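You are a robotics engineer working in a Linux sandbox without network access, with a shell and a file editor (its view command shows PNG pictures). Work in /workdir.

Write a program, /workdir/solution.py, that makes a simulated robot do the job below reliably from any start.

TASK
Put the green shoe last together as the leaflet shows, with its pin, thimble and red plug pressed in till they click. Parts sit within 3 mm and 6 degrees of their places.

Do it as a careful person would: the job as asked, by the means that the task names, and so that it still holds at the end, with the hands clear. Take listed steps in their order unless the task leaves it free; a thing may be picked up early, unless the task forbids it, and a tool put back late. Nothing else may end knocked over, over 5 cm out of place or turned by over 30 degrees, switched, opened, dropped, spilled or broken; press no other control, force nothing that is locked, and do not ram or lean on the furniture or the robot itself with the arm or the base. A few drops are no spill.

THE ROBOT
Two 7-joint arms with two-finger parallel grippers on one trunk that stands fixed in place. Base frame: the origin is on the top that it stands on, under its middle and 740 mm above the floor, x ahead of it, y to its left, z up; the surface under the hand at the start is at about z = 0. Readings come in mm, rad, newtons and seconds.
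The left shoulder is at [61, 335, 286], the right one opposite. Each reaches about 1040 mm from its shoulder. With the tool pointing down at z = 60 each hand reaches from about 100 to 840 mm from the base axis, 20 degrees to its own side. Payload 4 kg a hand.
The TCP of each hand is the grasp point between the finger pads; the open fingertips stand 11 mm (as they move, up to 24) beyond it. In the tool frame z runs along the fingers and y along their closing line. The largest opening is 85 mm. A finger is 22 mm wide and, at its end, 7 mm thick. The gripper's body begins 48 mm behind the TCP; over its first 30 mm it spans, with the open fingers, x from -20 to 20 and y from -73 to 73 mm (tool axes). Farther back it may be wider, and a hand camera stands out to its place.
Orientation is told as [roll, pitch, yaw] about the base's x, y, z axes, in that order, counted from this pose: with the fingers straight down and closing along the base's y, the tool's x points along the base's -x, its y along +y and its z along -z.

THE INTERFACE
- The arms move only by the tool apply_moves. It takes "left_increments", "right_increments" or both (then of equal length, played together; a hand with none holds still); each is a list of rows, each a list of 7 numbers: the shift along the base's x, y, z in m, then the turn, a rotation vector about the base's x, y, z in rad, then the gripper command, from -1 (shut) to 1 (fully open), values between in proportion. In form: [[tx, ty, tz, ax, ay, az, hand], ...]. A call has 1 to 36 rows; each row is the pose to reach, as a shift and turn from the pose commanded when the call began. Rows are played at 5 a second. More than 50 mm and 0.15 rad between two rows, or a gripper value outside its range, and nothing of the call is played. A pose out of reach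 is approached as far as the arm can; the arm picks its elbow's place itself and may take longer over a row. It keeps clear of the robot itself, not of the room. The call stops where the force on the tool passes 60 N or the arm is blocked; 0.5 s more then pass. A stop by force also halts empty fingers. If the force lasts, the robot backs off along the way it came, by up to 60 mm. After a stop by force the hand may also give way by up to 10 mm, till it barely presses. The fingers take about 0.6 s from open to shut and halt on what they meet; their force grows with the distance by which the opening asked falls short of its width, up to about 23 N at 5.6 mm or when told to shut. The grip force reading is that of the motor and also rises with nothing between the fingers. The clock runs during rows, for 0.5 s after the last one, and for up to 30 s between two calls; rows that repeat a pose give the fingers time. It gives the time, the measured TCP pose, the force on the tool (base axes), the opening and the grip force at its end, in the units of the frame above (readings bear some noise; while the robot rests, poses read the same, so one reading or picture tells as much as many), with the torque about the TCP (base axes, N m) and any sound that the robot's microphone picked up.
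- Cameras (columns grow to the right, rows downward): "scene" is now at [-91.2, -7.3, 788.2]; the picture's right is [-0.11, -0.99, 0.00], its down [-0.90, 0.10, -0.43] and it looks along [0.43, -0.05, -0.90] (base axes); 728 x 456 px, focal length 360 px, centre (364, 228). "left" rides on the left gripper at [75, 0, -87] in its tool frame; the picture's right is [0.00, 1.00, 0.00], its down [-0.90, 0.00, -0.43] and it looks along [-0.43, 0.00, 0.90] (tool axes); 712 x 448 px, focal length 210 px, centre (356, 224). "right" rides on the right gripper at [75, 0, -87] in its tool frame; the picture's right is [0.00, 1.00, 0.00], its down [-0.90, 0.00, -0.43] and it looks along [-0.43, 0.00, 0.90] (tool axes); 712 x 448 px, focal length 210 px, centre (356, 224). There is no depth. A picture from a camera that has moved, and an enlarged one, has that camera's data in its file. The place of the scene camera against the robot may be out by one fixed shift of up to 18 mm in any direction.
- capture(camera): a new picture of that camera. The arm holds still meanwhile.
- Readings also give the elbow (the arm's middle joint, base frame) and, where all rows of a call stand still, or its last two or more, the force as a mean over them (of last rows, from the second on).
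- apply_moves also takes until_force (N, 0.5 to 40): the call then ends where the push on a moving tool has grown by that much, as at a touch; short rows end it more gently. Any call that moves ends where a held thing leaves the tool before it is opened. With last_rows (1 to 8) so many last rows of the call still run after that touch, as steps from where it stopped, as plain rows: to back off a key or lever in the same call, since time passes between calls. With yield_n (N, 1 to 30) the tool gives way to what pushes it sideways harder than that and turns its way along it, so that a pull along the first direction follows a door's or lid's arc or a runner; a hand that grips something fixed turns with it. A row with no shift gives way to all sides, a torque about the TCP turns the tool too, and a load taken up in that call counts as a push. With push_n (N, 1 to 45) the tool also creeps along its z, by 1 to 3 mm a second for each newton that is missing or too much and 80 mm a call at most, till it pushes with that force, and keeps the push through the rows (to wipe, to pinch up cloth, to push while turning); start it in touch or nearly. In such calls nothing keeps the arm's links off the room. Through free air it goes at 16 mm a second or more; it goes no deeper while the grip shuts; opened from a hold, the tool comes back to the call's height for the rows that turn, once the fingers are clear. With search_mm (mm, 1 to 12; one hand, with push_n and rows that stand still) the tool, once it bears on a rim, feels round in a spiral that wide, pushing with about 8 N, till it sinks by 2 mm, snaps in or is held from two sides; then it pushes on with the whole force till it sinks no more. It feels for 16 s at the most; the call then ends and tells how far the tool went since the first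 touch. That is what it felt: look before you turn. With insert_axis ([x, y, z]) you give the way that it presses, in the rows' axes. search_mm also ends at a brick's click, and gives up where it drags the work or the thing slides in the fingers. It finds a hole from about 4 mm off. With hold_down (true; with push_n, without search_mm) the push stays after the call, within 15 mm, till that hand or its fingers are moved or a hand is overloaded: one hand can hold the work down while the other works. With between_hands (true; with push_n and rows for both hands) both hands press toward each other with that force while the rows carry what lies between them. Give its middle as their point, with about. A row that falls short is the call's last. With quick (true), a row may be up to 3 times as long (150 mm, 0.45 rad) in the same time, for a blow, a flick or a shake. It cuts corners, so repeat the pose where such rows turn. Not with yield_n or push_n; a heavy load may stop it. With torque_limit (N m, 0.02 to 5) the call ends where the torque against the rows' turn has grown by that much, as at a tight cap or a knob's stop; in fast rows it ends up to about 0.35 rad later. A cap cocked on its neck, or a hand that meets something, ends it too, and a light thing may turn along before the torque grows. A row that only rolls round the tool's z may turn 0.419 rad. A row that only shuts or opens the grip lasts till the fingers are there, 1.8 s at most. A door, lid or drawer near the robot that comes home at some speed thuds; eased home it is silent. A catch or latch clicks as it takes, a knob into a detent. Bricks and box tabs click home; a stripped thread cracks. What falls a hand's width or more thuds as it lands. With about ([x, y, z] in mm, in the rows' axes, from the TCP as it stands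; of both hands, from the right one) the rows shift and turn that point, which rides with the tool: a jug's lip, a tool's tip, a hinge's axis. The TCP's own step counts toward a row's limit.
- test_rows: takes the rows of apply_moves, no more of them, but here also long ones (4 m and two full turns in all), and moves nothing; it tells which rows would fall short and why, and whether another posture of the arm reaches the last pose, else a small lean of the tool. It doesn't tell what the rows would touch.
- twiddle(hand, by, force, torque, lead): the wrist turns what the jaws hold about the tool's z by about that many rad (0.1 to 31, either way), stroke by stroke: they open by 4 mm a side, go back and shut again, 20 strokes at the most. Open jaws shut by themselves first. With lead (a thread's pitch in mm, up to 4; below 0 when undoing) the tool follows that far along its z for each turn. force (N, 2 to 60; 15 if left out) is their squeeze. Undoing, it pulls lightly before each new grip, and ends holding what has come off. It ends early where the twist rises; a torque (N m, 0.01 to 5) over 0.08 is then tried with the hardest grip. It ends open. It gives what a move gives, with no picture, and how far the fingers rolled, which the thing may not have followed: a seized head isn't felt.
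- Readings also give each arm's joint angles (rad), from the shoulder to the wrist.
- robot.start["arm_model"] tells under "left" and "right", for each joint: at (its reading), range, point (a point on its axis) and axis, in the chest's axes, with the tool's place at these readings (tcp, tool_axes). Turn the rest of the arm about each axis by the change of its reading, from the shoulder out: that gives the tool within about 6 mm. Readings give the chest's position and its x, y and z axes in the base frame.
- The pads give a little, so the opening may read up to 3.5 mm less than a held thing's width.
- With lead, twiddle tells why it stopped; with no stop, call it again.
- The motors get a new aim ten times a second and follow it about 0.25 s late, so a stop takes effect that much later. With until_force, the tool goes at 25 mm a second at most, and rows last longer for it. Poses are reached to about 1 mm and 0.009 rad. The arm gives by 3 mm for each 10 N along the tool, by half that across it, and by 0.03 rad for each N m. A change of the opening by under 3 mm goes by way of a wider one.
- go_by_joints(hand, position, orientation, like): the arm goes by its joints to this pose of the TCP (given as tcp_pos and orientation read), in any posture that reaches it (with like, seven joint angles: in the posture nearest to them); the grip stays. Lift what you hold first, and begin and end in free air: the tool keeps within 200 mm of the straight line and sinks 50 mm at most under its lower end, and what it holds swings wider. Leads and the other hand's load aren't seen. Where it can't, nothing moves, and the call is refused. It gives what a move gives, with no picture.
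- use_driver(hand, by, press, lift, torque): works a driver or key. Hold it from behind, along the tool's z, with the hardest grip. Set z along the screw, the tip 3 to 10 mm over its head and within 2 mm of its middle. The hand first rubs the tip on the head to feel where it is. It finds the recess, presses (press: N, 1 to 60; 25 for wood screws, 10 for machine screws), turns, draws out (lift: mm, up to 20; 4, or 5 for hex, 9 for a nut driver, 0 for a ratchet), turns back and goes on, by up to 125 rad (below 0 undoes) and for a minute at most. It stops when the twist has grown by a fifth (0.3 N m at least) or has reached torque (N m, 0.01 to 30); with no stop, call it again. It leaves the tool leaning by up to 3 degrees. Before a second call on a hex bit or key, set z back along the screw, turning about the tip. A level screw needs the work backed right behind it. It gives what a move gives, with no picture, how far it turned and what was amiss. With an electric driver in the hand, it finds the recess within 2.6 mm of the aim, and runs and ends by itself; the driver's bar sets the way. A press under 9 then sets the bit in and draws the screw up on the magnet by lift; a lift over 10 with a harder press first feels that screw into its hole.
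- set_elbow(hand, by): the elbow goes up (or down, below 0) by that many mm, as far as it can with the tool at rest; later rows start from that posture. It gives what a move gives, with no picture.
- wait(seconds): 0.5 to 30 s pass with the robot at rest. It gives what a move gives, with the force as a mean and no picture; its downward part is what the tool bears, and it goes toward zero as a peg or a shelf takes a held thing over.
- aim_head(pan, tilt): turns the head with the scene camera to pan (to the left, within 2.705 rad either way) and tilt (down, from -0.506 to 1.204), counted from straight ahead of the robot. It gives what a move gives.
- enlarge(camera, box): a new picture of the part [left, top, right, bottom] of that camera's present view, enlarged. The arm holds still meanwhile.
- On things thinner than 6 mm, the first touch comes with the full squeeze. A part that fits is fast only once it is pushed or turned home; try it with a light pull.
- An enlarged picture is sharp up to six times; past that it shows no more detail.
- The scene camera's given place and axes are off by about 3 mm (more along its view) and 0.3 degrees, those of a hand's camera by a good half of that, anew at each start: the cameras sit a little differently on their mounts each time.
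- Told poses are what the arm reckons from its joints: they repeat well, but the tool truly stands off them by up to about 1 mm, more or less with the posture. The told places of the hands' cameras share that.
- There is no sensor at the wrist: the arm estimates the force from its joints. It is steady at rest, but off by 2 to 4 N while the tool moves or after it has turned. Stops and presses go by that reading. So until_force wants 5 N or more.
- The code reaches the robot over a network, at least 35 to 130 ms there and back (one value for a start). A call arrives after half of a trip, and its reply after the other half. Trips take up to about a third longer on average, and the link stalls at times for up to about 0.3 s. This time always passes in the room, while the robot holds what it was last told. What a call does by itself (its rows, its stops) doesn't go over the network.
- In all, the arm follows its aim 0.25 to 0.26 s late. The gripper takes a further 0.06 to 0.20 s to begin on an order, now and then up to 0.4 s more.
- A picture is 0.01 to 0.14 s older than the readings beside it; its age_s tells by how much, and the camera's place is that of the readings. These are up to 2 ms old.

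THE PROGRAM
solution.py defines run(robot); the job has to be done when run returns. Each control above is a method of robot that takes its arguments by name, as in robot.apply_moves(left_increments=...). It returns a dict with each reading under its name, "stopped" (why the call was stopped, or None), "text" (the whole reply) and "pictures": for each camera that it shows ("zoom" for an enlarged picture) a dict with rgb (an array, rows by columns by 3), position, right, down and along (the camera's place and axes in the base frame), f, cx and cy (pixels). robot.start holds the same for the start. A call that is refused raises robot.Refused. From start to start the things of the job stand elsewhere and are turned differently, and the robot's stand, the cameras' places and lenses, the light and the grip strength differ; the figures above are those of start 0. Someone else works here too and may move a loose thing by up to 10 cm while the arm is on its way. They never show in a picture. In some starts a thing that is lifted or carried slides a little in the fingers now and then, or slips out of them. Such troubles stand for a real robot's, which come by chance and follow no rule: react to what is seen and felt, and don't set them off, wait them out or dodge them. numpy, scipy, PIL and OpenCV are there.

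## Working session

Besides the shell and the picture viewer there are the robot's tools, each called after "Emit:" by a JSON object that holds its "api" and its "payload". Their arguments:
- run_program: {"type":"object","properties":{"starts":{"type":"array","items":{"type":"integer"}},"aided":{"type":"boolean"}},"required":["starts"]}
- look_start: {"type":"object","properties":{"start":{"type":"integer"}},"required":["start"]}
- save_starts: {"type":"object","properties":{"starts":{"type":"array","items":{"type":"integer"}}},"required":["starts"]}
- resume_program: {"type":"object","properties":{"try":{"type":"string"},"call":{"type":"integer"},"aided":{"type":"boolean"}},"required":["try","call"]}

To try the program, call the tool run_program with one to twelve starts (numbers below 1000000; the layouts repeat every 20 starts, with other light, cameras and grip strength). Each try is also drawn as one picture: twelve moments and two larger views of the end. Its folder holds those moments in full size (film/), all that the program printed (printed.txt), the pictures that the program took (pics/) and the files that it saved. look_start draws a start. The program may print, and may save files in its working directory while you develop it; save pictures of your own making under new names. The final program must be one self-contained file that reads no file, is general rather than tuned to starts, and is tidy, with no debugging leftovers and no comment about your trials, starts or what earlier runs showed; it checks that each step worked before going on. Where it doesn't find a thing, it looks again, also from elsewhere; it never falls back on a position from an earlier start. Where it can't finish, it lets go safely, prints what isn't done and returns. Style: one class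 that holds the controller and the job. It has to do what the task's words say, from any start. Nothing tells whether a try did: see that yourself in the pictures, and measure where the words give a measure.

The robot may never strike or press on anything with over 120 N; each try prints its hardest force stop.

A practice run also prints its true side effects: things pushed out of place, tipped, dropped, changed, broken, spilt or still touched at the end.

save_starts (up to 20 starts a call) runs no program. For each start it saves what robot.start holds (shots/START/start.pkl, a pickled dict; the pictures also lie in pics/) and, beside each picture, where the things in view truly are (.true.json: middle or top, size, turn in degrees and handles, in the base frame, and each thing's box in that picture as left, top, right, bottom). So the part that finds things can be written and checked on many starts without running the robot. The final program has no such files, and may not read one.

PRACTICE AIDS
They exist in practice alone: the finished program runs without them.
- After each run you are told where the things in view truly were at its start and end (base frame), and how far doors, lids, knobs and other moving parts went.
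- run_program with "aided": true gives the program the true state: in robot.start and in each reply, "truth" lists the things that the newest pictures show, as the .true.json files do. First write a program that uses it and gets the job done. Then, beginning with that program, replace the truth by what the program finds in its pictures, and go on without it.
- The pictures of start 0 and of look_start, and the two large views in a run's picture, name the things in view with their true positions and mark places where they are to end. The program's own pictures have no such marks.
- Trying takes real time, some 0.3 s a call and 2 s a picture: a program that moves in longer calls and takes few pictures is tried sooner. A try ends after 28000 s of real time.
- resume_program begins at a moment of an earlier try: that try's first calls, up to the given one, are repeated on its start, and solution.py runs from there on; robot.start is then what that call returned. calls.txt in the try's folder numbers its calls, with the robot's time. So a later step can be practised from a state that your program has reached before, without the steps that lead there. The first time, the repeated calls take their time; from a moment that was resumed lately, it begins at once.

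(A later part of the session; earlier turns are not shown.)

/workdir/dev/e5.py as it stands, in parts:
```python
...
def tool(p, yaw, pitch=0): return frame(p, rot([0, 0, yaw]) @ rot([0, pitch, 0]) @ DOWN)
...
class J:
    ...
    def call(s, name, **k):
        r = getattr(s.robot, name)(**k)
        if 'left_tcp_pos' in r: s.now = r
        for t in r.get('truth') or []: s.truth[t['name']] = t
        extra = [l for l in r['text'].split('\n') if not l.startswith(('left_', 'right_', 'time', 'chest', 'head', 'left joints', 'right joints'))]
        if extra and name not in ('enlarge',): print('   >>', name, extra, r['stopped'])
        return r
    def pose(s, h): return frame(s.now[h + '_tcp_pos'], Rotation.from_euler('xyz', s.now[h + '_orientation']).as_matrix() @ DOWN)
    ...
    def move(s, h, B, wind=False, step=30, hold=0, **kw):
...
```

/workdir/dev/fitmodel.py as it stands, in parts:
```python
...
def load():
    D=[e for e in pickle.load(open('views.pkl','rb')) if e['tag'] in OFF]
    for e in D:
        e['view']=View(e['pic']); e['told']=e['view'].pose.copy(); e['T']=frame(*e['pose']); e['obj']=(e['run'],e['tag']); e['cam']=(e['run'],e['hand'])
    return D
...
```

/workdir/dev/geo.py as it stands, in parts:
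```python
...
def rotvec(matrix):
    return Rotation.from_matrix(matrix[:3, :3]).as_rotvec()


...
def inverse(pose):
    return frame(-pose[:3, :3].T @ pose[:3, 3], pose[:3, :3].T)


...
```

```bash
cd /workdir; cat dev/geo.py dev/parts.py dev/e5.py
```

```text
import cv2
import numpy as np
from scipy import ndimage
from scipy.spatial.transform import Rotation

UP = np.array([0.0, 0.0, 1.0])


def unit(v):
    v = np.asarray(v, float)
    return v / np.maximum(np.linalg.norm(v, axis=-1, keepdims=True), 1e-12)


def rot(vector):
    return Rotation.from_rotvec(np.asarray(vector, float)).as_matrix()


def rotvec(matrix):
    return Rotation.from_matrix(matrix[:3, :3]).as_rotvec()


def frame(position=(0, 0, 0), turn=0.0):
    """A rigid transform from a position and a rotation matrix or a yaw."""
    out = np.eye(4)
    out[:3, :3] = turn if np.ndim(turn) else rot([0, 0, turn])
    out[:3, 3] = position
    return out


def inverse(pose):
    return frame(-pose[:3, :3].T @ pose[:3, 3], pose[:3, :3].T)


def carry(pose, points):
    return np.asarray(points, float) @ pose[:3, :3].T + pose[:3, 3]


def yaw_of(pose):
    return np.arctan2(pose[1, 0] - pose[0, 1], pose[0, 0] + pose[1, 1])


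def lean_of(pose):
    return np.arccos(np.clip(pose[2, 2], -1, 1))


def wrap(angle):
    return (angle + np.pi) % (2 * np.pi) - np.pi


def circle(x, y, radius, z, count=24):
    a = np.arange(count) * 2 * np.pi / count
    return np.c_[x + radius * np.cos(a), y + radius * np.sin(a), np.full(count, float(z))]


class Shape:
    """A surface mesh made of stacks of rings, with lines drawn on it."""

    def __init__(self, solids, lines=(), hidden=None, smooth=None):
        points, faces, drawn = [], [], []
        for rings in solids:
            count, size = np.shape(rings)[:2]
            index = len(points) + np.arange(count * size).reshape(count, size)
            points.extend(np.reshape(rings, (-1, 3)))
            after = np.roll(index, -1, 1)
            mesh = [np.stack([index[:-1], after[:-1], after[1:]], -1), np.stack([index[:-1], after[1:], index[1:]], -1)]
            for end in (index[0][::-1], index[-1]):
                half = size // 2
                a, b = end[:half], end[::-1][:half]
                mesh += [np.stack([a[:-1], a[1:], b[1:]], -1), np.stack([a[:-1], b[1:], b[:-1]], -1)]
            mesh = np.vstack([m.reshape(-1, 3) for m in mesh])
            corners = np.array(points)[mesh]
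            faces.append(mesh if np.linalg.det(corners).sum() > 0 else mesh[:, ::-1])
        for line in lines:
            index = len(points) + np.arange(len(line))
            points.extend(line)
            drawn.extend(zip(index[:-1], index[1:]))
        self.points = np.array(points, float)
        _, first, same = np.unique(self.points.round(5), axis=0, return_index=True, return_inverse=True)
        faces = first[same.ravel()][np.vstack(faces)]
        a, b, c = self.points[faces].transpose(1, 0, 2)
        normals = np.cross(b - a, c - a)
        real = np.linalg.norm(normals, axis=1) > 1e-6
        self.faces, self.normals = faces[real], unit(normals[real])
        sides = {}
        for number, face in enumerate(self.faces):
            for k in range(3):
                sides.setdefault(tuple(sorted((face[k], face[k - 1]))), []).append(number)
        self.edges = np.array(list(sides) + drawn)
        self.sides = np.array([(f[0], f[-1]) for f in sides.values()] + [(-1, -1)] * len(drawn))
        self.drawn = self.sides[:, 0] < 0
        self.sharp = np.sum(self.normals[self.sides[:, 0]] * self.normals[self.sides[:, 1]], 1) < 0.83
        if smooth:
            self.sharp &= ~smooth(self.points[self.edges].mean(1))
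        self.hidden = hidden
        self.body = self.points[np.unique(self.faces)]
        self.middle = (self.body.min(0) + self.body.max(0)) / 2
        self.radius = np.linalg.norm(self.body - self.middle, axis=1).max()

    def covers(self, eye, points):
        """Which of the points this shape hides from the eye."""
        front = np.sum((eye - self.points[self.faces[:, 0]]) * self.normals, 1) > 0
        a, b, c = (self.points[self.faces[front]] - eye).transpose(1, 0, 2)
        rays = points - eye
        inside = (rays @ np.cross(a, b).T < 0) & (rays @ np.cross(b, c).T < 0) & (rays @ np.cross(c, a).T < 0)
        ray, face = np.nonzero(inside)
        normals = self.normals[front][face]
        share = np.sum(a[face] * normals, 1) / np.minimum(np.sum(rays[ray] * normals, 1), -1e-9)
        out = np.zeros(len(points), bool)
        out[ray[(1 - share) * np.linalg.norm(rays[ray], axis=1) > 1.2]] = True
        return out

    def contour(self, eye, spacing):
        """Points along the edges seen from the eye, their directions and whether they bound the shape."""
        front = np.sum((eye - self.points[self.faces[:, 0]]) * self.normals, 1) > 0
        one, two = front[self.sides[:, 0]], front[self.sides[:, 1]]
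        rim = (one != two) & ~self.drawn
        chosen = np.nonzero(self.drawn | rim | (one & two & self.sharp))[0]
        a, b = self.points[self.edges[chosen]].transpose(1, 0, 2)
        ends = np.cumsum(np.linalg.norm(b - a, axis=1) * np.where(self.drawn[chosen], 2.0, 1.0))
        marks = np.arange(spacing / 2, ends[-1], spacing)
        which = np.searchsorted(ends, marks)
        starts = np.r_[0, ends[:-1]]
        share = ((marks - starts[which]) / (ends - starts)[which])[:, None]
        points = a[which] * (1 - share) + b[which] * share
        seen = ~self.covers(eye, points)
        if self.hidden:
            seen &= ~self.hidden(points) | self.drawn[chosen][which]
        self.debug = (self.edges[chosen][which][seen], share[seen, 0])
        return points[seen], unit(b - a)[which][seen], rim[chosen][which][seen]


class View:
    """A picture and the pinhole camera that took it."""

    def __init__(self, picture):
        self.rgb = np.ascontiguousarray(picture["rgb"])
        axes = np.array([picture["right"], picture["down"], picture["along"]], float).T
        self.pose = frame(picture["position"], Rotation.from_matrix(axes).as_matrix())
        self.f, self.centre = picture["f"], np.array([picture["cx"], picture["cy"]])
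        self.size = np.array(self.rgb.shape[1::-1])
        r, g, b = cv2.GaussianBlur(self.rgb.astype(np.float32), (0, 0), 0.9).transpose(2, 0, 1)
        self.tones = np.dstack([(r + g + b) / 3, 2 * (g - b), 1.5 * (r - g)])

    @property
    def eye(self):
        return self.pose[:3, 3]

    def pixels(self, points):
        p = carry(inverse(self.pose), points)
        return self.centre + self.f * p[..., :2] / np.maximum(p[..., 2:], 1e-3)

    def scale(self, points):
        """Pixels for each mm at these points."""
        return self.f / np.maximum((np.asarray(points) - self.eye) @ self.pose[:3, 2], 1.0)

    def rays(self, pixels):
        p = (np.asarray(pixels, float) - self.centre) / self.f
        return np.concatenate([p, np.ones_like(p[..., :1])], -1) @ self.pose[:3, :3].T

    def at_height(self, pixels, z):
        rays = self.rays(pixels)
        return self.eye + rays * (z - self.eye[2]) / np.minimum(rays[..., 2:], -1e-6)

    def inside(self, pixels, margin=0):
        return np.all((pixels > margin) & (pixels < self.size - margin), -1)

    def sample(self, image, pixels):
        grid = np.asarray(pixels - 0.5, np.float32)
        return cv2.remap(image, grid[..., 0], grid[..., 1], cv2.INTER_LINEAR, borderMode=cv2.BORDER_REPLICATE)

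    def match(self, points, directions, reach):
        """For each edge point: the plane through the eye and the nearest clear edge in the picture, and its strength."""
        pixels = self.pixels(points)
        along = unit(self.pixels(points + 0.1 * directions) - pixels)
        across = np.c_[-along[:, 1], along[:, 0]]
        span = max(2.5, reach * np.median(self.scale(points)))
        steps = np.arange(-np.ceil(span) - 2, np.ceil(span) + 3)
        line = pixels[:, None] + steps[None, :, None] * across[:, None]
        profile = sum(self.sample(self.tones, line + k * along[:, None]) for k in (-3, -1.5, 0, 1.5, 3)) / 5
        slope = np.linalg.norm(profile[:, 2:] - profile[:, :-2], axis=2) / (profile[..., :1].mean(1) + 14)
        peak = (slope[:, 1:-1] >= slope[:, 2:]) & (slope[:, 1:-1] >= slope[:, :-2])
        merit = np.sqrt(slope[:, 1:-1]) * peak * np.exp(-1.2 * (steps[2:-2] / span) ** 2)
        best, rows = merit.argmax(1), np.arange(len(points))
        before, top, after = (slope[rows, best + k] for k in range(3))
        shift = steps[2:-2][best] + np.clip(0.5 * (before - after) / np.minimum(before - 2 * top + after, -1e-6), -1, 1)
        found = pixels + shift[:, None] * across
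        planes = unit(np.cross(self.rays(found), self.rays(found + along)))
        strength = np.clip((top - 0.022) / 0.07, 0, 1) * (merit[rows, best] > 0) * self.inside(found, 3)
        return planes, strength


def box(low, high):
    (a, b, c), (d, e, f) = low, high
    return [[(a, b, z), (d, b, z), (d, e, z), (a, e, z)] for z in (c, f)]


def fit(shape, views, pose, spread, reaches, screens=()):
    """Move a shape till its edges lie on those in the views.

    spread is the doubt about the given pose (mm along and rad about the base's axes, at the shape's middle);
    screens are (shape, pose) pairs that may hide it. Gives the pose and the share of its edges that were found.
    """
    first, stiffness, share = pose, np.diag(np.asarray(spread, float) ** -2), 0.0
    for reach in reaches:
        middle = carry(pose, shape.middle)
        offset = np.r_[middle - carry(first, shape.middle), rotvec(pose @ inverse(first))]
        matrix, pull, hits = stiffness.copy(), stiffness @ offset, []
        for view in views:
            points, directions, _ = shape.contour(carry(inverse(pose), view.eye), shape.radius / 45)
            points, directions = carry(pose, points), directions @ pose[:3, :3].T
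            seen = view.inside(view.pixels(points), 4)
            for other, place in screens:
                back = inverse(place)
                seen &= ~other.covers(carry(back, view.eye), carry(back, points))
            if seen.sum() < 12:
                continue
            points, grain = points[seen], 1 / view.scale(middle)
            planes, strength = view.match(points, directions[seen], reach)
            miss = np.sum(planes * (points - view.eye), 1)
            weight = strength / (1 + (miss / max(0.35 * reach, grain)) ** 2) ** 2 / (0.5 + 3 * grain) ** 2
            slopes = np.c_[planes, np.cross(points - middle, planes)]
            matrix += slopes.T @ (slopes * weight[:, None])
            pull += slopes.T @ (weight * miss)
            hits.append(np.minimum(1, 3 * strength) * (abs(miss) < 0.3 + grain))
        if not hits:
            return pose, 0.0
        step = -np.linalg.solve(matrix, pull)
        turn = rot(step[3:])
        pose = frame(middle + step[:3] - turn @ middle, turn) @ pose
        share = np.concatenate(hits).mean()
    return pose, share


# The three green parts share one frame: x from the joint toward the toe, y from the dovetail's middle, z from the sole.
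# Each row is a cross-section of the whole last: x, middle y, height and eight half-widths from the sole up.
SECTIONS = np.array([
    [-109.0, 5.2, 48.0, 3.3, 5.3, 6.6, 6.5, 5.5, 5.0, 4.5, 4.1],
    [-107.5, 5.6, 57.6, 8.3, 10.3, 11.7, 11.4, 10.1, 8.8, 7.1, 6.3],
    [-104.0, 5.6, 67.4, 14.5, 16.1, 17.7, 17.4, 15.9, 13.5, 10.4, 9.5],
    [-98.0, 5.6, 74.5, 20.6, 21.9, 23.6, 23.2, 21.8, 18.4, 13.7, 11.9],
    [-90.0, 5.5, 78.0, 24.6, 26.0, 28.1, 27.5, 26.0, 21.9, 16.4, 13.9],
    [-78.0, 5.5, 78.1, 26.5, 28.2, 30.3, 29.9, 28.2, 23.8, 17.6, 14.7],
    [-64.0, 4.7, 78.0, 26.1, 27.6, 29.8, 29.5, 27.7, 23.4, 17.1, 14.3],
    [-48.0, 2.3, 78.0, 24.5, 25.9, 28.0, 27.6, 26.0, 21.8, 15.7, 13.1],
    [-32.0, 0.2, 78.0, 23.1, 24.4, 26.4, 26.0, 24.5, 20.4, 14.6, 12.1],
    [-22.0, -0.5, 75.3, 23.0, 24.3, 26.2, 25.9, 24.1, 20.2, 14.5, 14.1],
    [-11.0, -0.3, 70.9, 24.0, 25.4, 27.5, 26.8, 24.6, 20.6, 14.7, 14.0],
    [0.0, 0.5, 65.0, 25.5, 27.4, 29.5, 28.3, 25.4, 20.8, 15.1, 14.0],
    [11.0, 1.6, 58.9, 27.7, 29.9, 31.8, 29.8, 25.5, 20.6, 15.2, 14.2],
    [22.0, 3.0, 52.6, 29.5, 32.0, 33.7, 30.6, 25.0, 20.5, 16.1, 15.0],
    [33.0, 5.0, 46.9, 31.7, 34.6, 36.2, 31.9, 24.5, 20.7, 18.0, 16.4],
    [44.0, 6.6, 42.2, 33.5, 36.5, 37.8, 32.2, 22.9, 20.7, 18.8, 16.2],
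    [56.0, 6.9, 39.5, 34.0, 36.7, 37.7, 31.7, 21.2, 19.3, 17.5, 14.3],
    [70.0, 7.8, 34.6, 32.9, 35.5, 35.6, 30.3, 17.1, 14.6, 12.2, 9.0],
    [84.0, 9.1, 30.6, 28.9, 31.4, 31.7, 27.3, 13.7, 10.9, 8.2, 5.2],
    [96.0, 10.3, 29.0, 22.8, 25.4, 26.8, 23.2, 12.7, 10.2, 7.5, 4.6],
    [105.0, 11.4, 27.4, 16.5, 19.3, 21.1, 18.8, 11.7, 9.1, 6.5, 3.7],
    [112.0, 12.2, 24.2, 10.0, 12.2, 14.0, 13.7, 8.5, 7.0, 5.1, 2.8],
    [116.0, 12.7, 20.8, 5.2, 6.8, 8.1, 8.6, 5.7, 4.9, 3.9, 2.3],
    [118.0, 13.1, 18.9, 0.5, 1.6, 2.6, 3.1, 2.5, 2.2, 2.0, 1.4],
])
SEAT, HEEL_WALL, TOE_STEP, HEEL_TOP = 36.0, -32.0, 44.0, 78.0
PIN_HOLE, THIMBLE_HOLE, PLUG_HOLE = (21.05, 0.0), (-79.8, 5.6), (-50.8, 6.6)


def loft(back, front, low=0.0, high=np.inf, ends=(0.0, 0.0)):
    """The rings of the last between two sections and two heights; ends shifts the first and the last ring."""
    rings = []
    for x, y, top, *widths in SECTIONS[(SECTIONS[:, 0] >= back) & (SECTIONS[:, 0] <= front)]:
        k = min(1.0, top / 42)
        levels = np.array([0, 3 * k, 12 * k, 24 * k, SEAT * k, (SEAT * k + top - 2 * k) / 2, top - 2 * k, top])
        z = np.clip(levels, low, high)
        w = np.interp(z, levels, widths)
        x += ends[0] * (x == back) + ends[1] * (x == front)
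        rings.append(np.c_[np.full(16, x), np.r_[y - w, y + w[::-1]], np.r_[z, z[::-1]]])
    return rings


def rim(centre, radius, z=None):
    """The closed edge of a round hole; with no height given it lies on the last's top."""
    ring = circle(*centre, radius, z or 0)
    if z is None:
        ring[:, 2] = np.interp(ring[:, 0], SECTIONS[:, 0], SECTIONS[:, 2])
    return np.vstack([ring, ring[:1]])


def turned(profile, centre=(0, 0), count=32):
    return [circle(*centre, radius, z, count) for radius, z in profile]


def dovetail(z, inset):
    return [(0.5, inset - 7.95, z), (inset - 18, inset - 13, z), (inset - 18, 13 - inset, z), (0.5, 7.95 - inset, z)]


FORE, HEEL, INSTEP = "last forepart", "last heel part", "instep block"
PIN, THIMBLE, PLUG = "lock pin", "steel thimble", "size plug"
LEAFLET, BIN, HOLDER = "leaflet", "parts bin", "fittings holder"
SHAPES = {
    FORE: Shape([loft(0, TOE_STEP, high=SEAT, ends=(0, 0.43)) + loft(TOE_STEP, 200, ends=(0.43, 0)),
                 [dovetail(0, 0), dovetail(33.5, 0), dovetail(SEAT, 1.85)],
                 turned([(3, SEAT), (3, 43.3), (1.5, 45)], (-8.95, 0), 12)],
                [rim(PIN_HOLE, 3.2, SEAT)],
                hidden=lambda p: (abs(p[:, 0]) < 0.6) & (abs(p[:, 1]) < 5.5), smooth=lambda p: p[:, 0] > 46),
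    HEEL: Shape([loft(-200, HEEL_WALL, ends=(0, -0.2)) + loft(HEEL_WALL, 0, high=SEAT, ends=(-0.2, -0.15))],
                [rim(THIMBLE_HOLE, 7.2), rim(PLUG_HOLE, 7.2),
                 [(-0.15, -8.4, 0), (-0.15, -8.4, SEAT), (-18.1, -13.4, SEAT),
                  (-18.1, 13.4, SEAT), (-0.15, 8.4, SEAT), (-0.15, 8.4, 0)]],
                hidden=lambda p: (p[:, 0] > -1) & (abs(p[:, 1]) < 8.3), smooth=lambda p: p[:, 0] < -90),
    INSTEP: Shape([loft(HEEL_WALL, TOE_STEP, low=SEAT, ends=(0, 0.15))], [rim(PIN_HOLE, 7.7)]),
    PIN: Shape([turned([(2.4, 0), (3, 0.8), (3, 23), (6.5, 23), (6.5, 33), (5.7, 34)])]),
    THIMBLE: Shape([turned([(6.3, 0), (7, 0.8), (7, 30), (9, 30), (9, 32)])], [rim((0, 0), 5, 32)]),
    PLUG: Shape([turned([(6.3, 0), (7, 0.8), (7, 12.3), (6.3, 13)])]),
    LEAFLET: Shape([[[(0, y, 1), (1.5, y, 0), (154.5, y, 264), (153, y, 265)] for y in (-210, 210)]]),
    BIN: Shape([box((-117.5, -75, 0), (117.5, 75, 125))]),
    HOLDER: Shape([box((-66, -24, 0), (66, 24, 16))], [rim((0, 0), 7.5, 16)]),
}

import pickle
DOWN = np.diag([-1.0, 1.0, -1.0])
OFF = {FORE: (-50.1, -5.8, 0), HEEL: (55, -3, 0), INSTEP: (-6.1, -3.4, -36), PIN: (0, 0, 0), THIMBLE: (0, 0, 0), PLUG: (0, 0, 0)}
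FLAT = [3, 3, 1.0, 1e-4, 1e-4, 0.05]
def tip(w): return -32.5 + np.sqrt(57.1 ** 2 - (w / 2 - 4.9) ** 2) + 0.5
def pads(w):
    t = tip(w)
    return Shape([[[(-11, y, t - 37.5), (11, y, t - 37.5), (11, y, t - 2), (9, y, t), (-9, y, t), (-11, y, t - 2)] for y in (s * w / 2, s * (w / 2 + 7))] for s in (-1, 1)])
def screen(w):
    t = tip(w)
    return Shape([[[(-12, s * (w / 2), t + .5), (12, s * (w / 2), t + .5), (12, s * (w / 2 + 13), t + .5), (-12, s * (w / 2 + 13), t + .5)],
                   [(-12, s * (w / 2), t - 36), (12, s * (w / 2), t - 36), (12, s * (w / 2 + 14), t - 36), (-12, s * (w / 2 + 14), t - 36)],
                   [(-16, s * (w / 2), t - 37), (16, s * (w / 2), t - 37), (16, s * (w / 2 + 33), t - 37), (-16, s * (w / 2 + 33), t - 37)],
                   [(-20, s * 5, -80), (20, s * 5, -80), (20, s * 73, -80), (-20, s * 73, -80)]] for s in (-1, 1)] + [box((-17, -35, -80), (17, 35, -49))])
def tool(p, yaw, pitch=0): return frame(p, rot([0, 0, yaw]) @ rot([0, pitch, 0]) @ DOWN)
def shifted(T, d): return frame(T[:3, 3] + d, T[:3, :3])
def show(T): return f"{T[:3,3].round(2)} r{np.degrees(rotvec(T)).round(2)}"
class J:
    def __init__(s, robot):
        s.robot = robot; s.now = robot.start; s.log = []; s.truth = {}
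        s.w = {'left': 85.0, 'right': 85.0}; s.off = {h: np.zeros(3) for h in s.w}
        s.eye = {h: View(robot.start['pictures'][h]) for h in s.w}
        s.mount = {h: inverse(s.pose(h)) @ s.eye[h].pose for h in s.w}
        for t in robot.start.get('truth') or []: s.truth[t['name']] = t
    def call(s, name, **k):
        r = getattr(s.robot, name)(**k)
        if 'left_tcp_pos' in r: s.now = r
        for t in r.get('truth') or []: s.truth[t['name']] = t
        extra = [l for l in r['text'].split('\n') if not l.startswith(('left_', 'right_', 'time', 'chest', 'head', 'left joints', 'right joints'))]
        if extra and name not in ('enlarge',): print('   >>', name, extra, r['stopped'])
        return r
    def pose(s, h): return frame(s.now[h + '_tcp_pos'], Rotation.from_euler('xyz', s.now[h + '_orientation']).as_matrix() @ DOWN)
    def az(s, h, T): w = carry(T, (0, 0, -310)); return np.arctan2(w[1] - (333 if h == 'left' else -333), w[0] - 60)
    def move(s, h, B, wind=False, step=30, hold=0, **kw):
        A = s.pose(h); ya, yb = yaw_of(A[:3, :3] @ DOWN), yaw_of(B[:3, :3] @ DOWN); d = wrap(yb - ya)
        if wind:
            j7 = s.now[h + '_joint angles'][6]; psi = np.pi - j7 if h == 'left' else np.pi + j7
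            y0 = s.az(h, A) + psi + wrap(ya - s.az(h, A) - psi); d = s.az(h, B) + (yb - s.az(h, B)) % (2 * np.pi) - y0
        ta, tb = (rotvec(T[:3, :3] @ DOWN @ rot([0, 0, -y])) for T, y in ((A, ya), (B, yb)))
        n = int(max(1, np.ceil(np.linalg.norm(B[:3, 3] - A[:3, 3]) / step), np.ceil((abs(d) + np.linalg.norm(tb - ta)) / 0.13)))
        way = [frame(A[:3, 3] + (B[:3, 3] - A[:3, 3]) * k, rot(ta + (tb - ta) * k) @ rot([0, 0, ya + d * k]) @ DOWN) for k in np.arange(1, n + 1) / n] + [B] * hold
        for i in range(0, len(way), 20):
            A = s.pose(h)
            rows = [[float(v) for v in (*(T[:3, 3] - A[:3, 3]) / 1000, *rotvec(T @ inverse(A)), s.w[h] / 42.5 - 1)] for T in way[i:i + 20]]
            r = s.call('apply_moves', **{h + '_increments': rows}, **kw)
            if r['stopped']: break
        return r
    def settle(s, h, B):
        for k in range(4):
            s.move(h, B, hold=1); A = s.pose(h); e = B[:3, 3] - A[:3, 3]; a = rotvec(B @ inverse(A))
            print('      settle', e.round(2), a.round(4))
            if np.linalg.norm(e) < 0.2 and np.linalg.norm(a) < 0.003: break
    def grip(s, h, w):
        s.w[h] = w; s.call('apply_moves', **{h + '_increments': [[0, 0, 0, 0, 0, 0, w / 42.5 - 1]] * 3})
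    def st(s, h, t=''):
        n = s.now; print(t, 't', n['time'], n[h + '_tcp_pos'], 'F', n[h + '_force'], 'w', n[h + '_gripper_width'], 'g', n[h + '_grip_force'])
    def zoom(s, h, pts, m=8):
        e = s.eye[h]; e.pose = s.pose(h) @ s.mount[h]; uv = e.pixels(pts); g = m * np.median(e.scale(pts))
        lo, hi = np.clip(uv.min(0) - g, 0, e.size - 20), np.clip(uv.max(0) + g, 20, e.size)
        r = s.call('enlarge', camera=h, box=[int(v) for v in (*lo, *hi)]); v = View(r['pictures']['zoom'])
        v.pose[:3, 3] += s.pose(h)[:3, :3] @ s.off[h]; return v
    def measure(s, h, nm, T, spread, reaches=(5, 4, 3, 2, 1.2, 1.2, .7, .7), screens=(), tag=''):
        S = SHAPES[nm]; v = s.zoom(h, carry(T, S.body)); sc = [(screen(s.now[h + '_gripper_width']), s.pose(h)), *screens]
        F, share = fit(S, [v], T, spread, reaches, sc)
        print('  fit', tag, nm, round(share, 2), 'moved', (carry(F, S.middle) - carry(T, S.middle)).round(2), np.degrees(rotvec(F @ inverse(T))).round(2))
        s.log.append(dict(tag=tag + nm[-6:], name=nm, pic=dict(rgb=v.rgb, position=v.eye.copy(), right=v.pose[:3, 0], down=v.pose[:3, 1], along=v.pose[:3, 2], f=v.f, cx=v.centre[0], cy=v.centre[1]), T=F, T0=T, tool=s.pose(h), w=s.now[h + '_gripper_width']))
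        return F
    def calib(s, h):
        S = pads(s.now[h + '_gripper_width']); T = s.pose(h); v = s.zoom(h, carry(T, S.body), 5)
        F, sh = fit(S, [v], T, [3, 3, 3, 1e-4, 1e-4, 1e-4], [4, 4, 3, 2, 1, 1, .6]); s.off[h] = -(inverse(T) @ F)[:3, 3]; print('calib', h, s.off[h].round(2), sh)
    def true(s, nm):
        t = s.truth[nm]; return frame([*t['centre'][:2], t['foot_top_z'][0]], np.radians(t['yaw'])) @ frame(OFF[nm])
    def park(s, h):
        T = s.pose(h); s.move(h, shifted(T, [0, 0, max(0, 330 - T[2, 3])]))
        s.move(h, tool([330, 430 if h == 'left' else -400, 330], np.pi), wind=True); s.call('set_elbow', hand=h, by=200)
    def pick(s, h, nm, G, width, side, opening, twist=0):
        P = s.true(nm)
        def grasp(P):
            yaw = yaw_of(P) + twist + (np.pi if side > 0 else 0) if side else s.az(h, tool(P[:3, 3], 0)) + np.pi
            return tool(carry(P, G) + [0, 0, tip(width)], yaw)
        s.move(h, shifted(grasp(P), [0, 0, 200]), wind=True); s.call('set_elbow', hand=h, by=200)
        s.call('capture', camera=h); P = s.true(nm)
        s.move(h, shifted(grasp(P), [0, 0, 95 if side else 45]), hold=1)
        P = s.measure(h, nm, P, FLAT, tag='table '); s.w[h] = opening
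        s.settle(h, shifted(grasp(P), [0, 0, 70 if side else 20]))
        s.move(h, grasp(P), until_force=8); s.st(h, 'down'); s.settle(h, grasp(P))
        s.grip(h, 0); s.st(h, 'shut'); held = inverse(s.pose(h)) @ P
        s.move(h, shifted(s.pose(h), [0, 0, 30]), step=10, hold=2); s.st(h, 'up')
        held = inverse(s.pose(h)) @ s.measure(h, nm, s.pose(h) @ held, [3, 3, 3, .1, .1, .1], tag='held ')
        s.move(h, shifted(s.pose(h), [0, 0, 70]))
        return held
    def place(s, h, nm, held, base, B, local, rise, shift, side):
        def goal(B, dz, dx=0):
            P = B @ frame(local)
            if not side:
                y = s.az(h, tool(P[:3, 3], 0)) + np.pi
                P = frame(P[:3, 3], y - yaw_of((inverse(held))[:3, :3] @ DOWN))
            return shifted(P @ frame([dx, 0, 0]) @ inverse(held), [0, 0, dz])
        T = goal(B, rise); T = shifted(T, -T[:3, 0] * shift * [1, 1, 0])
        s.move(h, shifted(T, [0, 0, 40]), wind=True); s.move(h, T, hold=1)
        B = s.measure(h, base, B, FLAT, screens=[(SHAPES[nm], s.pose(h) @ held)], tag='base ')
        s.move(h, goal(B, rise), hold=1)
        held = inverse(s.pose(h)) @ s.measure(h, nm, s.pose(h) @ held, [2, 2, 2, .05, .05, .05], tag='held ')
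        return goal, B, held
def run(robot):
    np.set_printoptions(suppress=True)
    s = J(robot)
    try:
        for h in ('left', 'right'): s.park(h); s.calib(h)
        h = 'right'
        held = s.pick(h, FORE, (46, 6.7, 5), 75, -1, 85)
        B = frame([280, 0, 0], -2.2)
        s.move(h, shifted(B @ inverse(held), [0, 0, 100]), wind=True); s.move(h, shifted(B @ inverse(held), [0, 0, 10]))
        s.move(h, shifted(B @ inverse(held), [0, 0, -3]), step=3, until_force=6); s.st(h, 'put'); print(show(s.pose(h) @ held))
        s.grip(h, 85); s.move(h, shifted(s.pose(h), [0, 0, 100])); s.park(h)
        h = 'left'
        held = s.pick(h, HEEL, (-68, 5, 26), 58, 1, 85, twist=-0.04)
        goal, B, held2 = s.place(h, HEEL, held, FORE, B, (0, 0, 0), 55, -30, 1)
        G = B @ inverse(held2)
        s.settle(h, shifted(G, [0, 0, 48]))
        s.move(h, shifted(G, [0, 0, -3]), step=4, until_force=8); s.st(h, 'put'); print(show(inverse(B) @ s.pose(h) @ held2))
        s.grip(h, 85); s.move(h, shifted(s.pose(h), [0, 0, 100]), hold=1)
        H = s.measure(h, HEEL, B, FLAT, tag='done ')
        held = s.pick(h, INSTEP, (-8, 0, 41), 47, 1, 75)
        goal, B, held2 = s.place(h, INSTEP, held, FORE, B, (0, 0, 0), 50, -20, 1)
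        G = B @ inverse(held2); ex = B[:3, 0]
        s.settle(h, shifted(G, [0, 0, 48] + 2.5 * ex)); s.move(h, shifted(G, [0, 0, 12] + 2.5 * ex), step=5, until_force=8); s.st(h, 'mid')
        s.settle(h, shifted(G, [0, 0, 11] + 0.3 * ex))
        s.move(h, shifted(G, [0, 0, -3]), step=2, until_force=8); s.st(h, 'put'); print(show(inverse(B) @ s.pose(h) @ held2))
        s.grip(h, 75); s.move(h, shifted(s.pose(h), [0, 0, 70]), hold=1)
        I = s.measure(h, INSTEP, B, [2, 2, 2, .05, .05, .05], tag='done '); s.w[h] = 85
        s.park(h)
        h = 'right'
        for nm, G, width, base, hole, z0, deep in ((PIN, (0, 0, 26), 13, INSTEP, PIN_HOLE, 55, 26), (THIMBLE, (0, 0, 26), 18, HEEL, THIMBLE_HOLE, 78, 24), (PLUG, (0, 0, 7), 14, HEEL, PLUG_HOLE, 78, 6)):
            held = s.pick(h, nm, G, width, 0, width + 20)
            goal, B2, held2 = s.place(h, nm, held, base, B, (*hole, z0), 25, 30, 0)
            T = goal(B2, 0) @ held @ inverse(held2)
            s.settle(h, shifted(T, [0, 0, 4]))
            s.measure(h, nm, s.pose(h) @ held2, [2, 2, 2, .05, .05, .05], tag='near ')
            s.move(h, shifted(T, [0, 0, -deep]), step=2, until_force=6); s.st(h, 'put'); P = s.pose(h) @ held2; print(show(inverse(B2) @ P))
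            s.measure(h, nm, P, [2, 2, 2, .05, .05, .05], tag='in ')
            s.grip(h, width + 10); s.move(h, shifted(s.pose(h), [0, 0, 25]), hold=1)
            P = s.measure(h, nm, P, [1, 1, 4, .02, .02, .02], tag='free '); print(show(inverse(B2) @ P))
            top = carry(P, [0, 0, SHAPES[nm].body[:, 2].max()]); s.grip(h, 0)
            R = s.pose(h)[:3, :3]; s.settle(h, frame(top + [0, 0, tip(0) + 3], R))
            for f in (6, 12, 20, 30):
                s.move(h, frame(top + [0, 0, tip(0) - 25], R), step=1.5, until_force=f); s.st(h, f'press {f}')
                if 'click' in s.now['text']: break
                s.move(h, frame(top + [0, 0, tip(0) + 3], R))
            s.move(h, shifted(s.pose(h), [0, 0, 45])); s.grip(h, 85)
            P = s.measure(h, nm, P, [1, 1, 6, .02, .02, .02], tag='end '); print(show(inverse(B2) @ P))
            s.move(h, shifted(s.pose(h), [0, 0, 70]))
        s.park(h)
    finally:
        pickle.dump(s.log, open('log.pkl', 'wb'))
```

```bash
cd /workdir; tail -n +151 runs/007_start15/printed.txt; cat dev/sheet.py; python3 -c "
import pickle
L=pickle.load(open('runs/007_start15/log.pkl','rb'))
for i,l in enumerate(L): print(i,l['tag'],l['w'])"
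```

```text
   >> apply_moves ["stopped in row 4 (right hand): the force on the tool changed by as much as was asked; the commanded pose now lies on the row's line, as far along as the tool got"] stopped in row 4 (right hand): the force on the tool changed by as much as was asked; the commanded pose now lies on the row's line, as far along as the tool got
put t 226.0 [335.8, 60.5, 133.6] F [-1.1, 0.8, 2.5] w 17.7 g 33.7
[-80.6    5.28  82.07] r[-0.13 -0.23  5.88]
  fit in  steel thimble 0.9 moved [-0.36 -0.57  0.31] [-2.    0.77 -0.15]
  fit free  steel thimble 0.2 moved [ 0.28 -0.15  1.56] [ 0.13 -0.07  0.  ]
[-80.69   5.59  83.63] r[-0.14 -0.08  5.89]
      settle [ 0.44 -0.1   0.41] [ 0.0011  0.0016 -0.    ]
      settle [-0.46  0.1   0.31] [-0.0029 -0.0041  0.0081]
      settle [-0.16  0.2  -0.99] [-0.0028 -0.0041 -0.0029]
      settle [ 0.74 -0.1   0.21] [ 0.0006  0.0044 -0.0031]
press 6 t 238.8 [335.6, 59.2, 115.3] F [-1.1, 0.3, 0.5] w 0.0 g 25.3
press 12 t 244.0 [335.2, 58.9, 115.2] F [0.7, 0.3, 1.0] w 0.0 g 25.2
press 20 t 249.1 [335.7, 58.6, 114.6] F [-2.0, -0.4, 0.5] w 0.0 g 26.1
press 30 t 254.2 [335.5, 58.8, 115.5] F [1.1, 0.1, 1.3] w 0.0 g 25.6
  fit end  steel thimble 0.27 moved [0.16 0.47 1.34] [-0.22  0.09 -0.  ]
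[-81.1    5.46  84.97] r[-0.09 -0.31  5.88]
   >> set_elbow ['right hand out of reach, approached as far as the arm can: row 1'] None
   >> capture ['taken'] None
  fit table  size plug 0.94 moved [-0.23  0.08  0.41] [-0.    0.   -0.11]
      settle [-0.23 -0.12 -0.92] [ 0.0045  0.0022 -0.002 ]
      settle [-0.33  0.28  0.58] [ 0.0004 -0.0054 -0.002 ]
      settle [ 0.77 -0.22  0.38] [-0.0031  0.0018 -0.002 ]
      settle [-0.33  0.18  0.48] [-0.0031  0.0018 -0.002 ]
down t 270.0 [280.5, -226.1, 33.4] F [0.9, -0.2, -1.0] w 33.9 g 0.0
      settle [-0.93 -0.62  0.08] [ 0.0027 -0.0009  0.005 ]
      settle [ 0.07 -0.02  0.18] [ 0.0022 -0.     -0.004 ]
      settle [-0.03  0.18  0.18] [-0.0058  0.0027 -0.004 ]
      settle [ 0.07 -0.02  0.18] [ 0.0027 -0.0009  0.005 ]
shut t 275.3 [280.7, -225.9, 32.3] F [-1.0, 1.2, -0.1] w 13.9 g 33.6
up t 276.9 [280.5, -225.9, 63.0] F [0.6, -0.1, -0.2] w 13.9 g 34.3
  fit held  size plug 0.95 moved [-0.4  -0.21 -0.33] [-0.25  0.56  1.82]
  fit base  last heel part 0.22 moved [-0.08  0.53  0.1 ] [-0.   -0.    0.16]
  fit held  size plug 0.98 moved [0.23 0.01 0.31] [0.05 0.06 0.38]
      settle [-0.88 -2.72 -6.55] [-0.0085  0.0027  0.0013]
      settle [-1.38 -2.62 -4.85] [-0.0089  0.0091  0.0014]
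      settle [-0.88 -1.62 -3.75] [-0.0073  0.0079 -0.0056]
      settle [-0.18 -0.02  0.25] [-0.0004 -0.0031  0.0034]
  fit near  size plug 0.95 moved [-0.18 -0.26  5.28] [-8.22  5.67  0.13]
   >> apply_moves ["stopped in row 3 (right hand): the force on the tool changed by as much as was asked; the commanded pose now lies on the row's line, as far along as the tool got"] stopped in row 3 (right hand): the force on the tool changed by as much as was asked; the commanded pose now lies on the row's line, as far along as the tool got
put t 287.7 [316.3, 33.9, 113.5] F [1.5, 1.0, 1.9] w 13.6 g 33.9
[-51.     6.1   81.53] r[  -0.02   -0.27 -121.02]
  fit in  size plug 0.96 moved [-0.19 -0.35  5.38] [-8.18  5.16  0.14]
  fit free  size plug 0.49 moved [-0.4   1.01  0.22] [-0.85 -0.07 -0.02]
[-51.51   5.24  81.76] r[   0.99   -0.07 -121.04]
      settle [-0.93 -1.33 -1.29] [-0.0008  0.0006 -0.    ]
      settle [-0.53 -0.93 -0.99] [-0.0041  0.0029 -0.001 ]
      settle [-0.23  0.17 -1.09] [ 0.0005 -0.0028 -0.001 ]
      settle [-0.33 -0.03 -0.79] [ 0.006  -0.0019 -0.001 ]
   >> apply_moves ["stopped in row 4 (right hand): the force on the tool changed by as much as was asked; the commanded pose now lies on the row's line, as far along as the tool got"] stopped in row 4 (right hand): the force on the tool changed by as much as was asked; the commanded pose now lies on the row's line, as far along as the tool got
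press 6 t 297.1 [316.6, 34.6, 123.7] F [0.3, 0.7, 1.6] w 0.0 g 24.4
   >> apply_moves ["stopped in row 7 (right hand): the force on the tool changed by as much as was asked; the commanded pose now lies on the row's line, as far along as the tool got"] stopped in row 7 (right hand): the force on the tool changed by as much as was asked; the commanded pose now lies on the row's line, as far along as the tool got
press 12 t 299.6 [316.0, 34.8, 123.3] F [-0.2, 0.0, 1.8] w 0.0 g 24.6
   >> apply_moves ["stopped in row 10 (right hand): the force on the tool changed by as much as was asked; the commanded pose now lies on the row's line, as far along as the tool got"] stopped in row 10 (right hand): the force on the tool changed by as much as was asked; the commanded pose now lies on the row's line, as far along as the tool got
press 20 t 303.0 [315.9, 36.1, 122.2] F [-0.3, 1.5, 3.9] w 0.0 g 24.0
   >> apply_moves ["stopped in row 17 (right hand): the force on the tool changed by as much as was asked; the commanded pose now lies on the row's line, as far along as the tool got"] stopped in row 17 (right hand): the force on the tool changed by as much as was asked; the commanded pose now lies on the row's line, as far along as the tool got
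press 30 t 307.7 [316.3, 34.4, 114.7] F [0.2, -0.1, 3.1] w 0.0 g 24.4
  fit end  size plug 0.92 moved [-0.35 -1.64 -2.25] [ 0.08  0.09 -0.08]
[-49.97   5.91  79.51] r[   0.91   -0.19 -121.13]
   >> set_elbow ['right hand out of reach, approached as far as the arm can: row 1'] None
import sys, pickle, numpy as np, cv2
def sheet(imgs, out, cols=3, w=None):
    H,W=imgs[0].shape[:2]
    if w: imgs=[cv2.resize(i,(w,int(w*H/W)),interpolation=cv2.INTER_AREA) for i in imgs]; H,W=imgs[0].shape[:2]
    rows=(len(imgs)+cols-1)//cols
    S=np.zeros((rows*H,cols*W,3),np.uint8)
    for k,i in enumerate(imgs):
        S[k//cols*H:k//cols*H+H,k%cols*W:k%cols*W+W]=cv2.resize(i,(W,H))
    cv2.imwrite(out,S[...,::-1])
def lab(i,t):
    i=np.ascontiguousarray(i).copy(); cv2.putText(i,str(t),(5,25),0,0.8,(255,255,0),2); return i
if __name__=='__main__':
    L=pickle.load(open(sys.argv[1],'rb'))
    idx=eval(sys.argv[2]) if len(sys.argv)>2 and sys.argv[2]!='all' else range(len(L))
    sheet([lab(L[k]['pic']['rgb'],f"{k} {L[k]['tag']}") for k in idx],'/tmp/s.png',int(sys.argv[3]) if len(sys.argv)>3 else 4,int(sys.argv[4]) if len(sys.argv)>4 else 480)
0 table repart 85.3
1 held repart 73.7
2 table l part 85.3
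3 held l part 54.8
4 base repart 54.8
5 held l part 54.8
6 done l part 85.3
7 table  block 85.3
8 held  block 0.0
9 base repart 0.0
10 held  block 0.0
11 done  block 75.1
12 table ck pin 85.3
13 held ck pin 12.8
14 base  block 12.8
15 held ck pin 12.8
16 near ck pin 12.8
17 in ck pin 12.8
18 free ck pin 22.3
19 end ck pin 85.3
20 table himble 85.3
21 held himble 17.7
22 base l part 17.7
23 held himble 17.7
24 near himble 17.7
25 in himble 17.7
26 free himble 28.1
27 end himble 84.7
28 table e plug 84.7
29 held e plug 13.9
30 base l part 13.9
31 held e plug 13.9
32 near e plug 13.6
33 in e plug 13.6
34 free e plug 24.4
35 end e plug 85.3
```

```bash
cd /workdir; python3 dev/sheet.py runs/007_start15/log.pkl "[4,5,6,13,14,17,19,21,22,24,25,26,27,30,32,35]" 4 440
```

```text
(no output)
```

View /tmp/s.png

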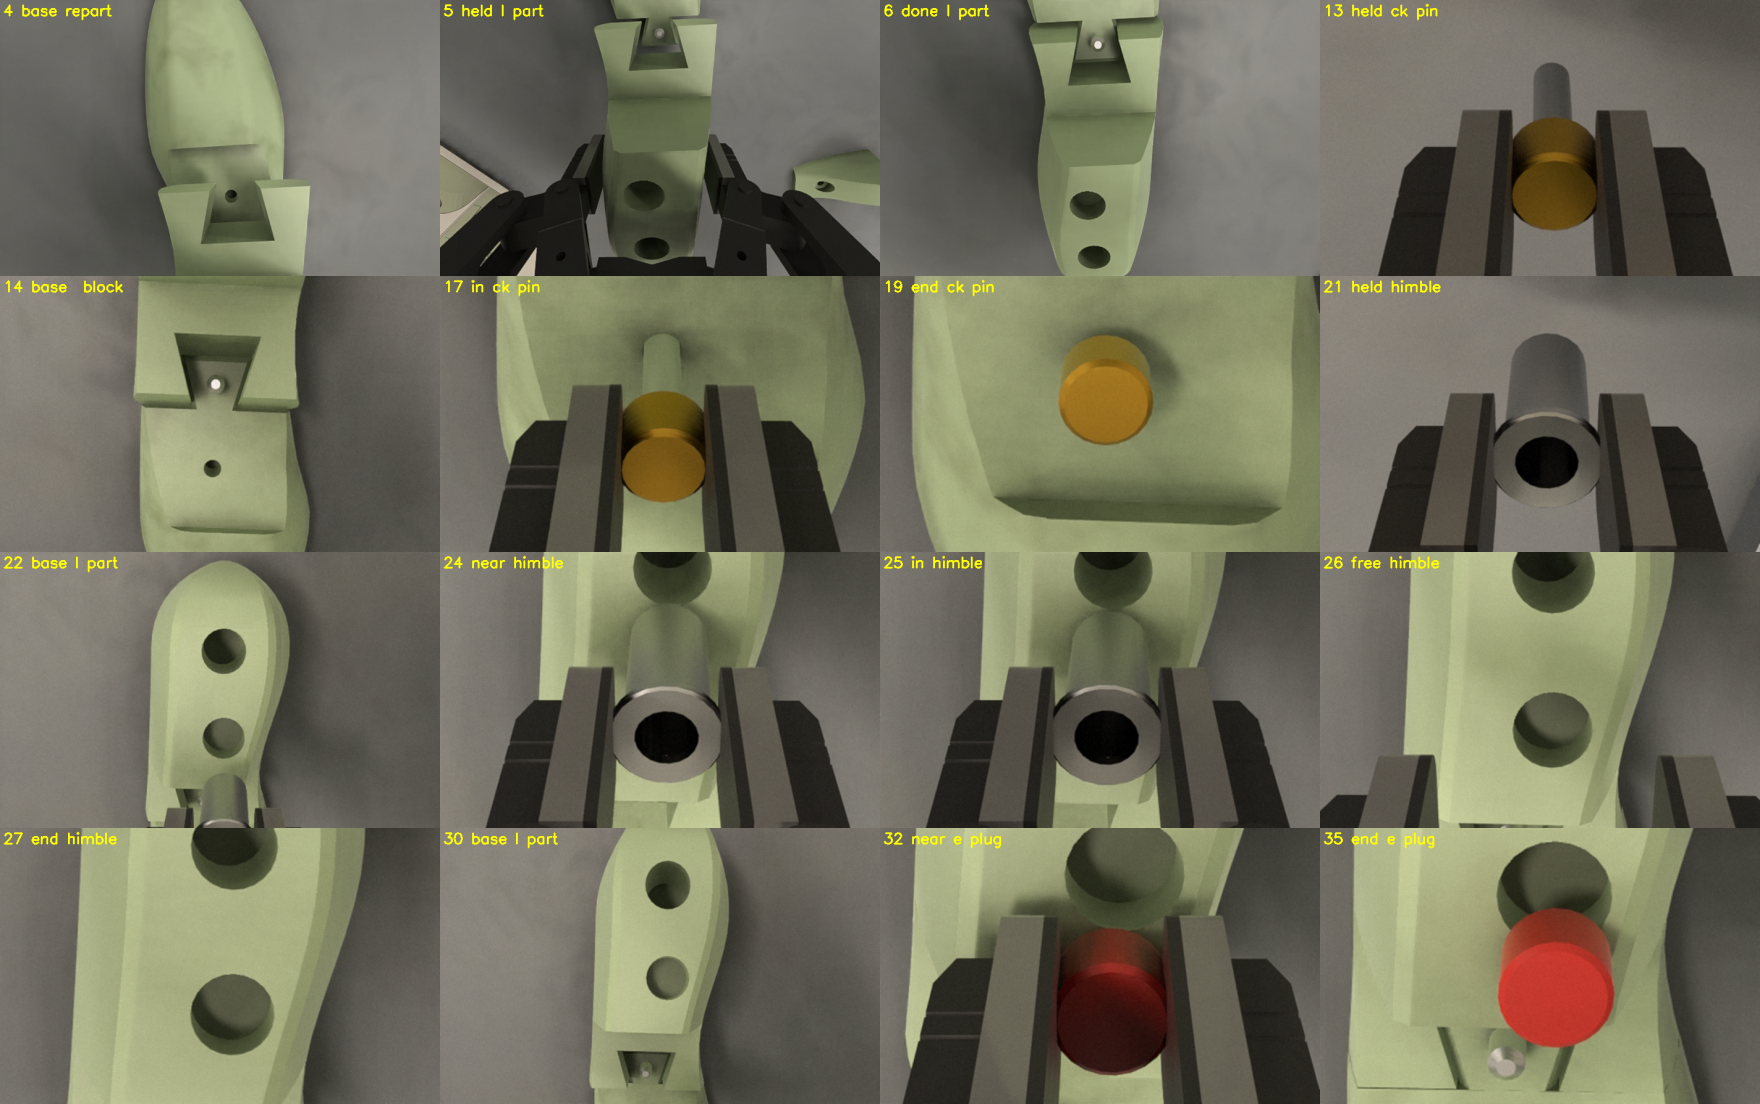

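```bash
cd /workdir; cat > dev/e6.py <<'EOF'
def run(robot):
    np.set_printoptions(suppress=True, linewidth=200)
    s = J(robot); h = 'left'
    s.move(h, tool([400, 100, 200], np.pi), wind=True, hold=2)
    def rows(rs, **k):
        A = s.pose(h); r = s.call('apply_moves', left_increments=[[float(v) for v in x] for x in rs], **k); B = s.pose(h)
        return (B[:3, 3] - A[:3, 3]), rotvec(B @ inverse(A))
    def seq(name, steps, rep=1, **k):
        A = s.pose(h); c = np.zeros(6); print(name)
        for d in steps:
            d = np.array(d, float); c += d
            rows([[*(d[:3] / 1000), *d[3:], 1]] * rep, **k); B = s.pose(h)
            print('  cmd', c.round(4), 'err', (B[:3, 3] - A[:3, 3] - c[:3]).round(2), (rotvec(B @ inverse(A)) - c[3:]).round(4), s.now['left_joint angles'], s.now['time'])
    seq('zero', [[0] * 6] * 4)
    seq('x .2', [[.2, 0, 0, 0, 0, 0]] * 8 + [[-.2, 0, 0, 0, 0, 0]] * 8)
    seq('y .2 rep 3', [[0, .2, 0, 0, 0, 0]] * 8 + [[0, -.2, 0, 0, 0, 0]] * 8, 3)
    seq('z -3', [[0, 0, -3, 0, 0, 0]] * 6 + [[0, 0, 3, 0, 0, 0]] * 6, 2)
    seq('yaw', [[0, 0, 0, 0, 0, .002]] * 8 + [[0, 0, 0, 0, 0, -.002]] * 8, 1)
    seq('big', [[30, 0, 0, 0, 0, 0], [0, 30, 0, 0, 0, 0], [-30, 0, 0, 0, 0, 0], [0, -30, 0, 0, 0, 0]] * 2, 1)
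    seq('big rep4', [[30, 0, 0, 0, 0, 0], [0, 30, 0, 0, 0, 0], [-30, 0, 0, 0, 0, 0], [0, -30, 0, 0, 0, 0]] * 2, 4)
    print(s.now['text'])
EOF
sed '/^def run/,$d' dev/e5.py > dev/j5.py; cat dev/geo.py dev/parts.py dev/j5.py dev/e6.py > solution.py
```

```text
(no output)
```

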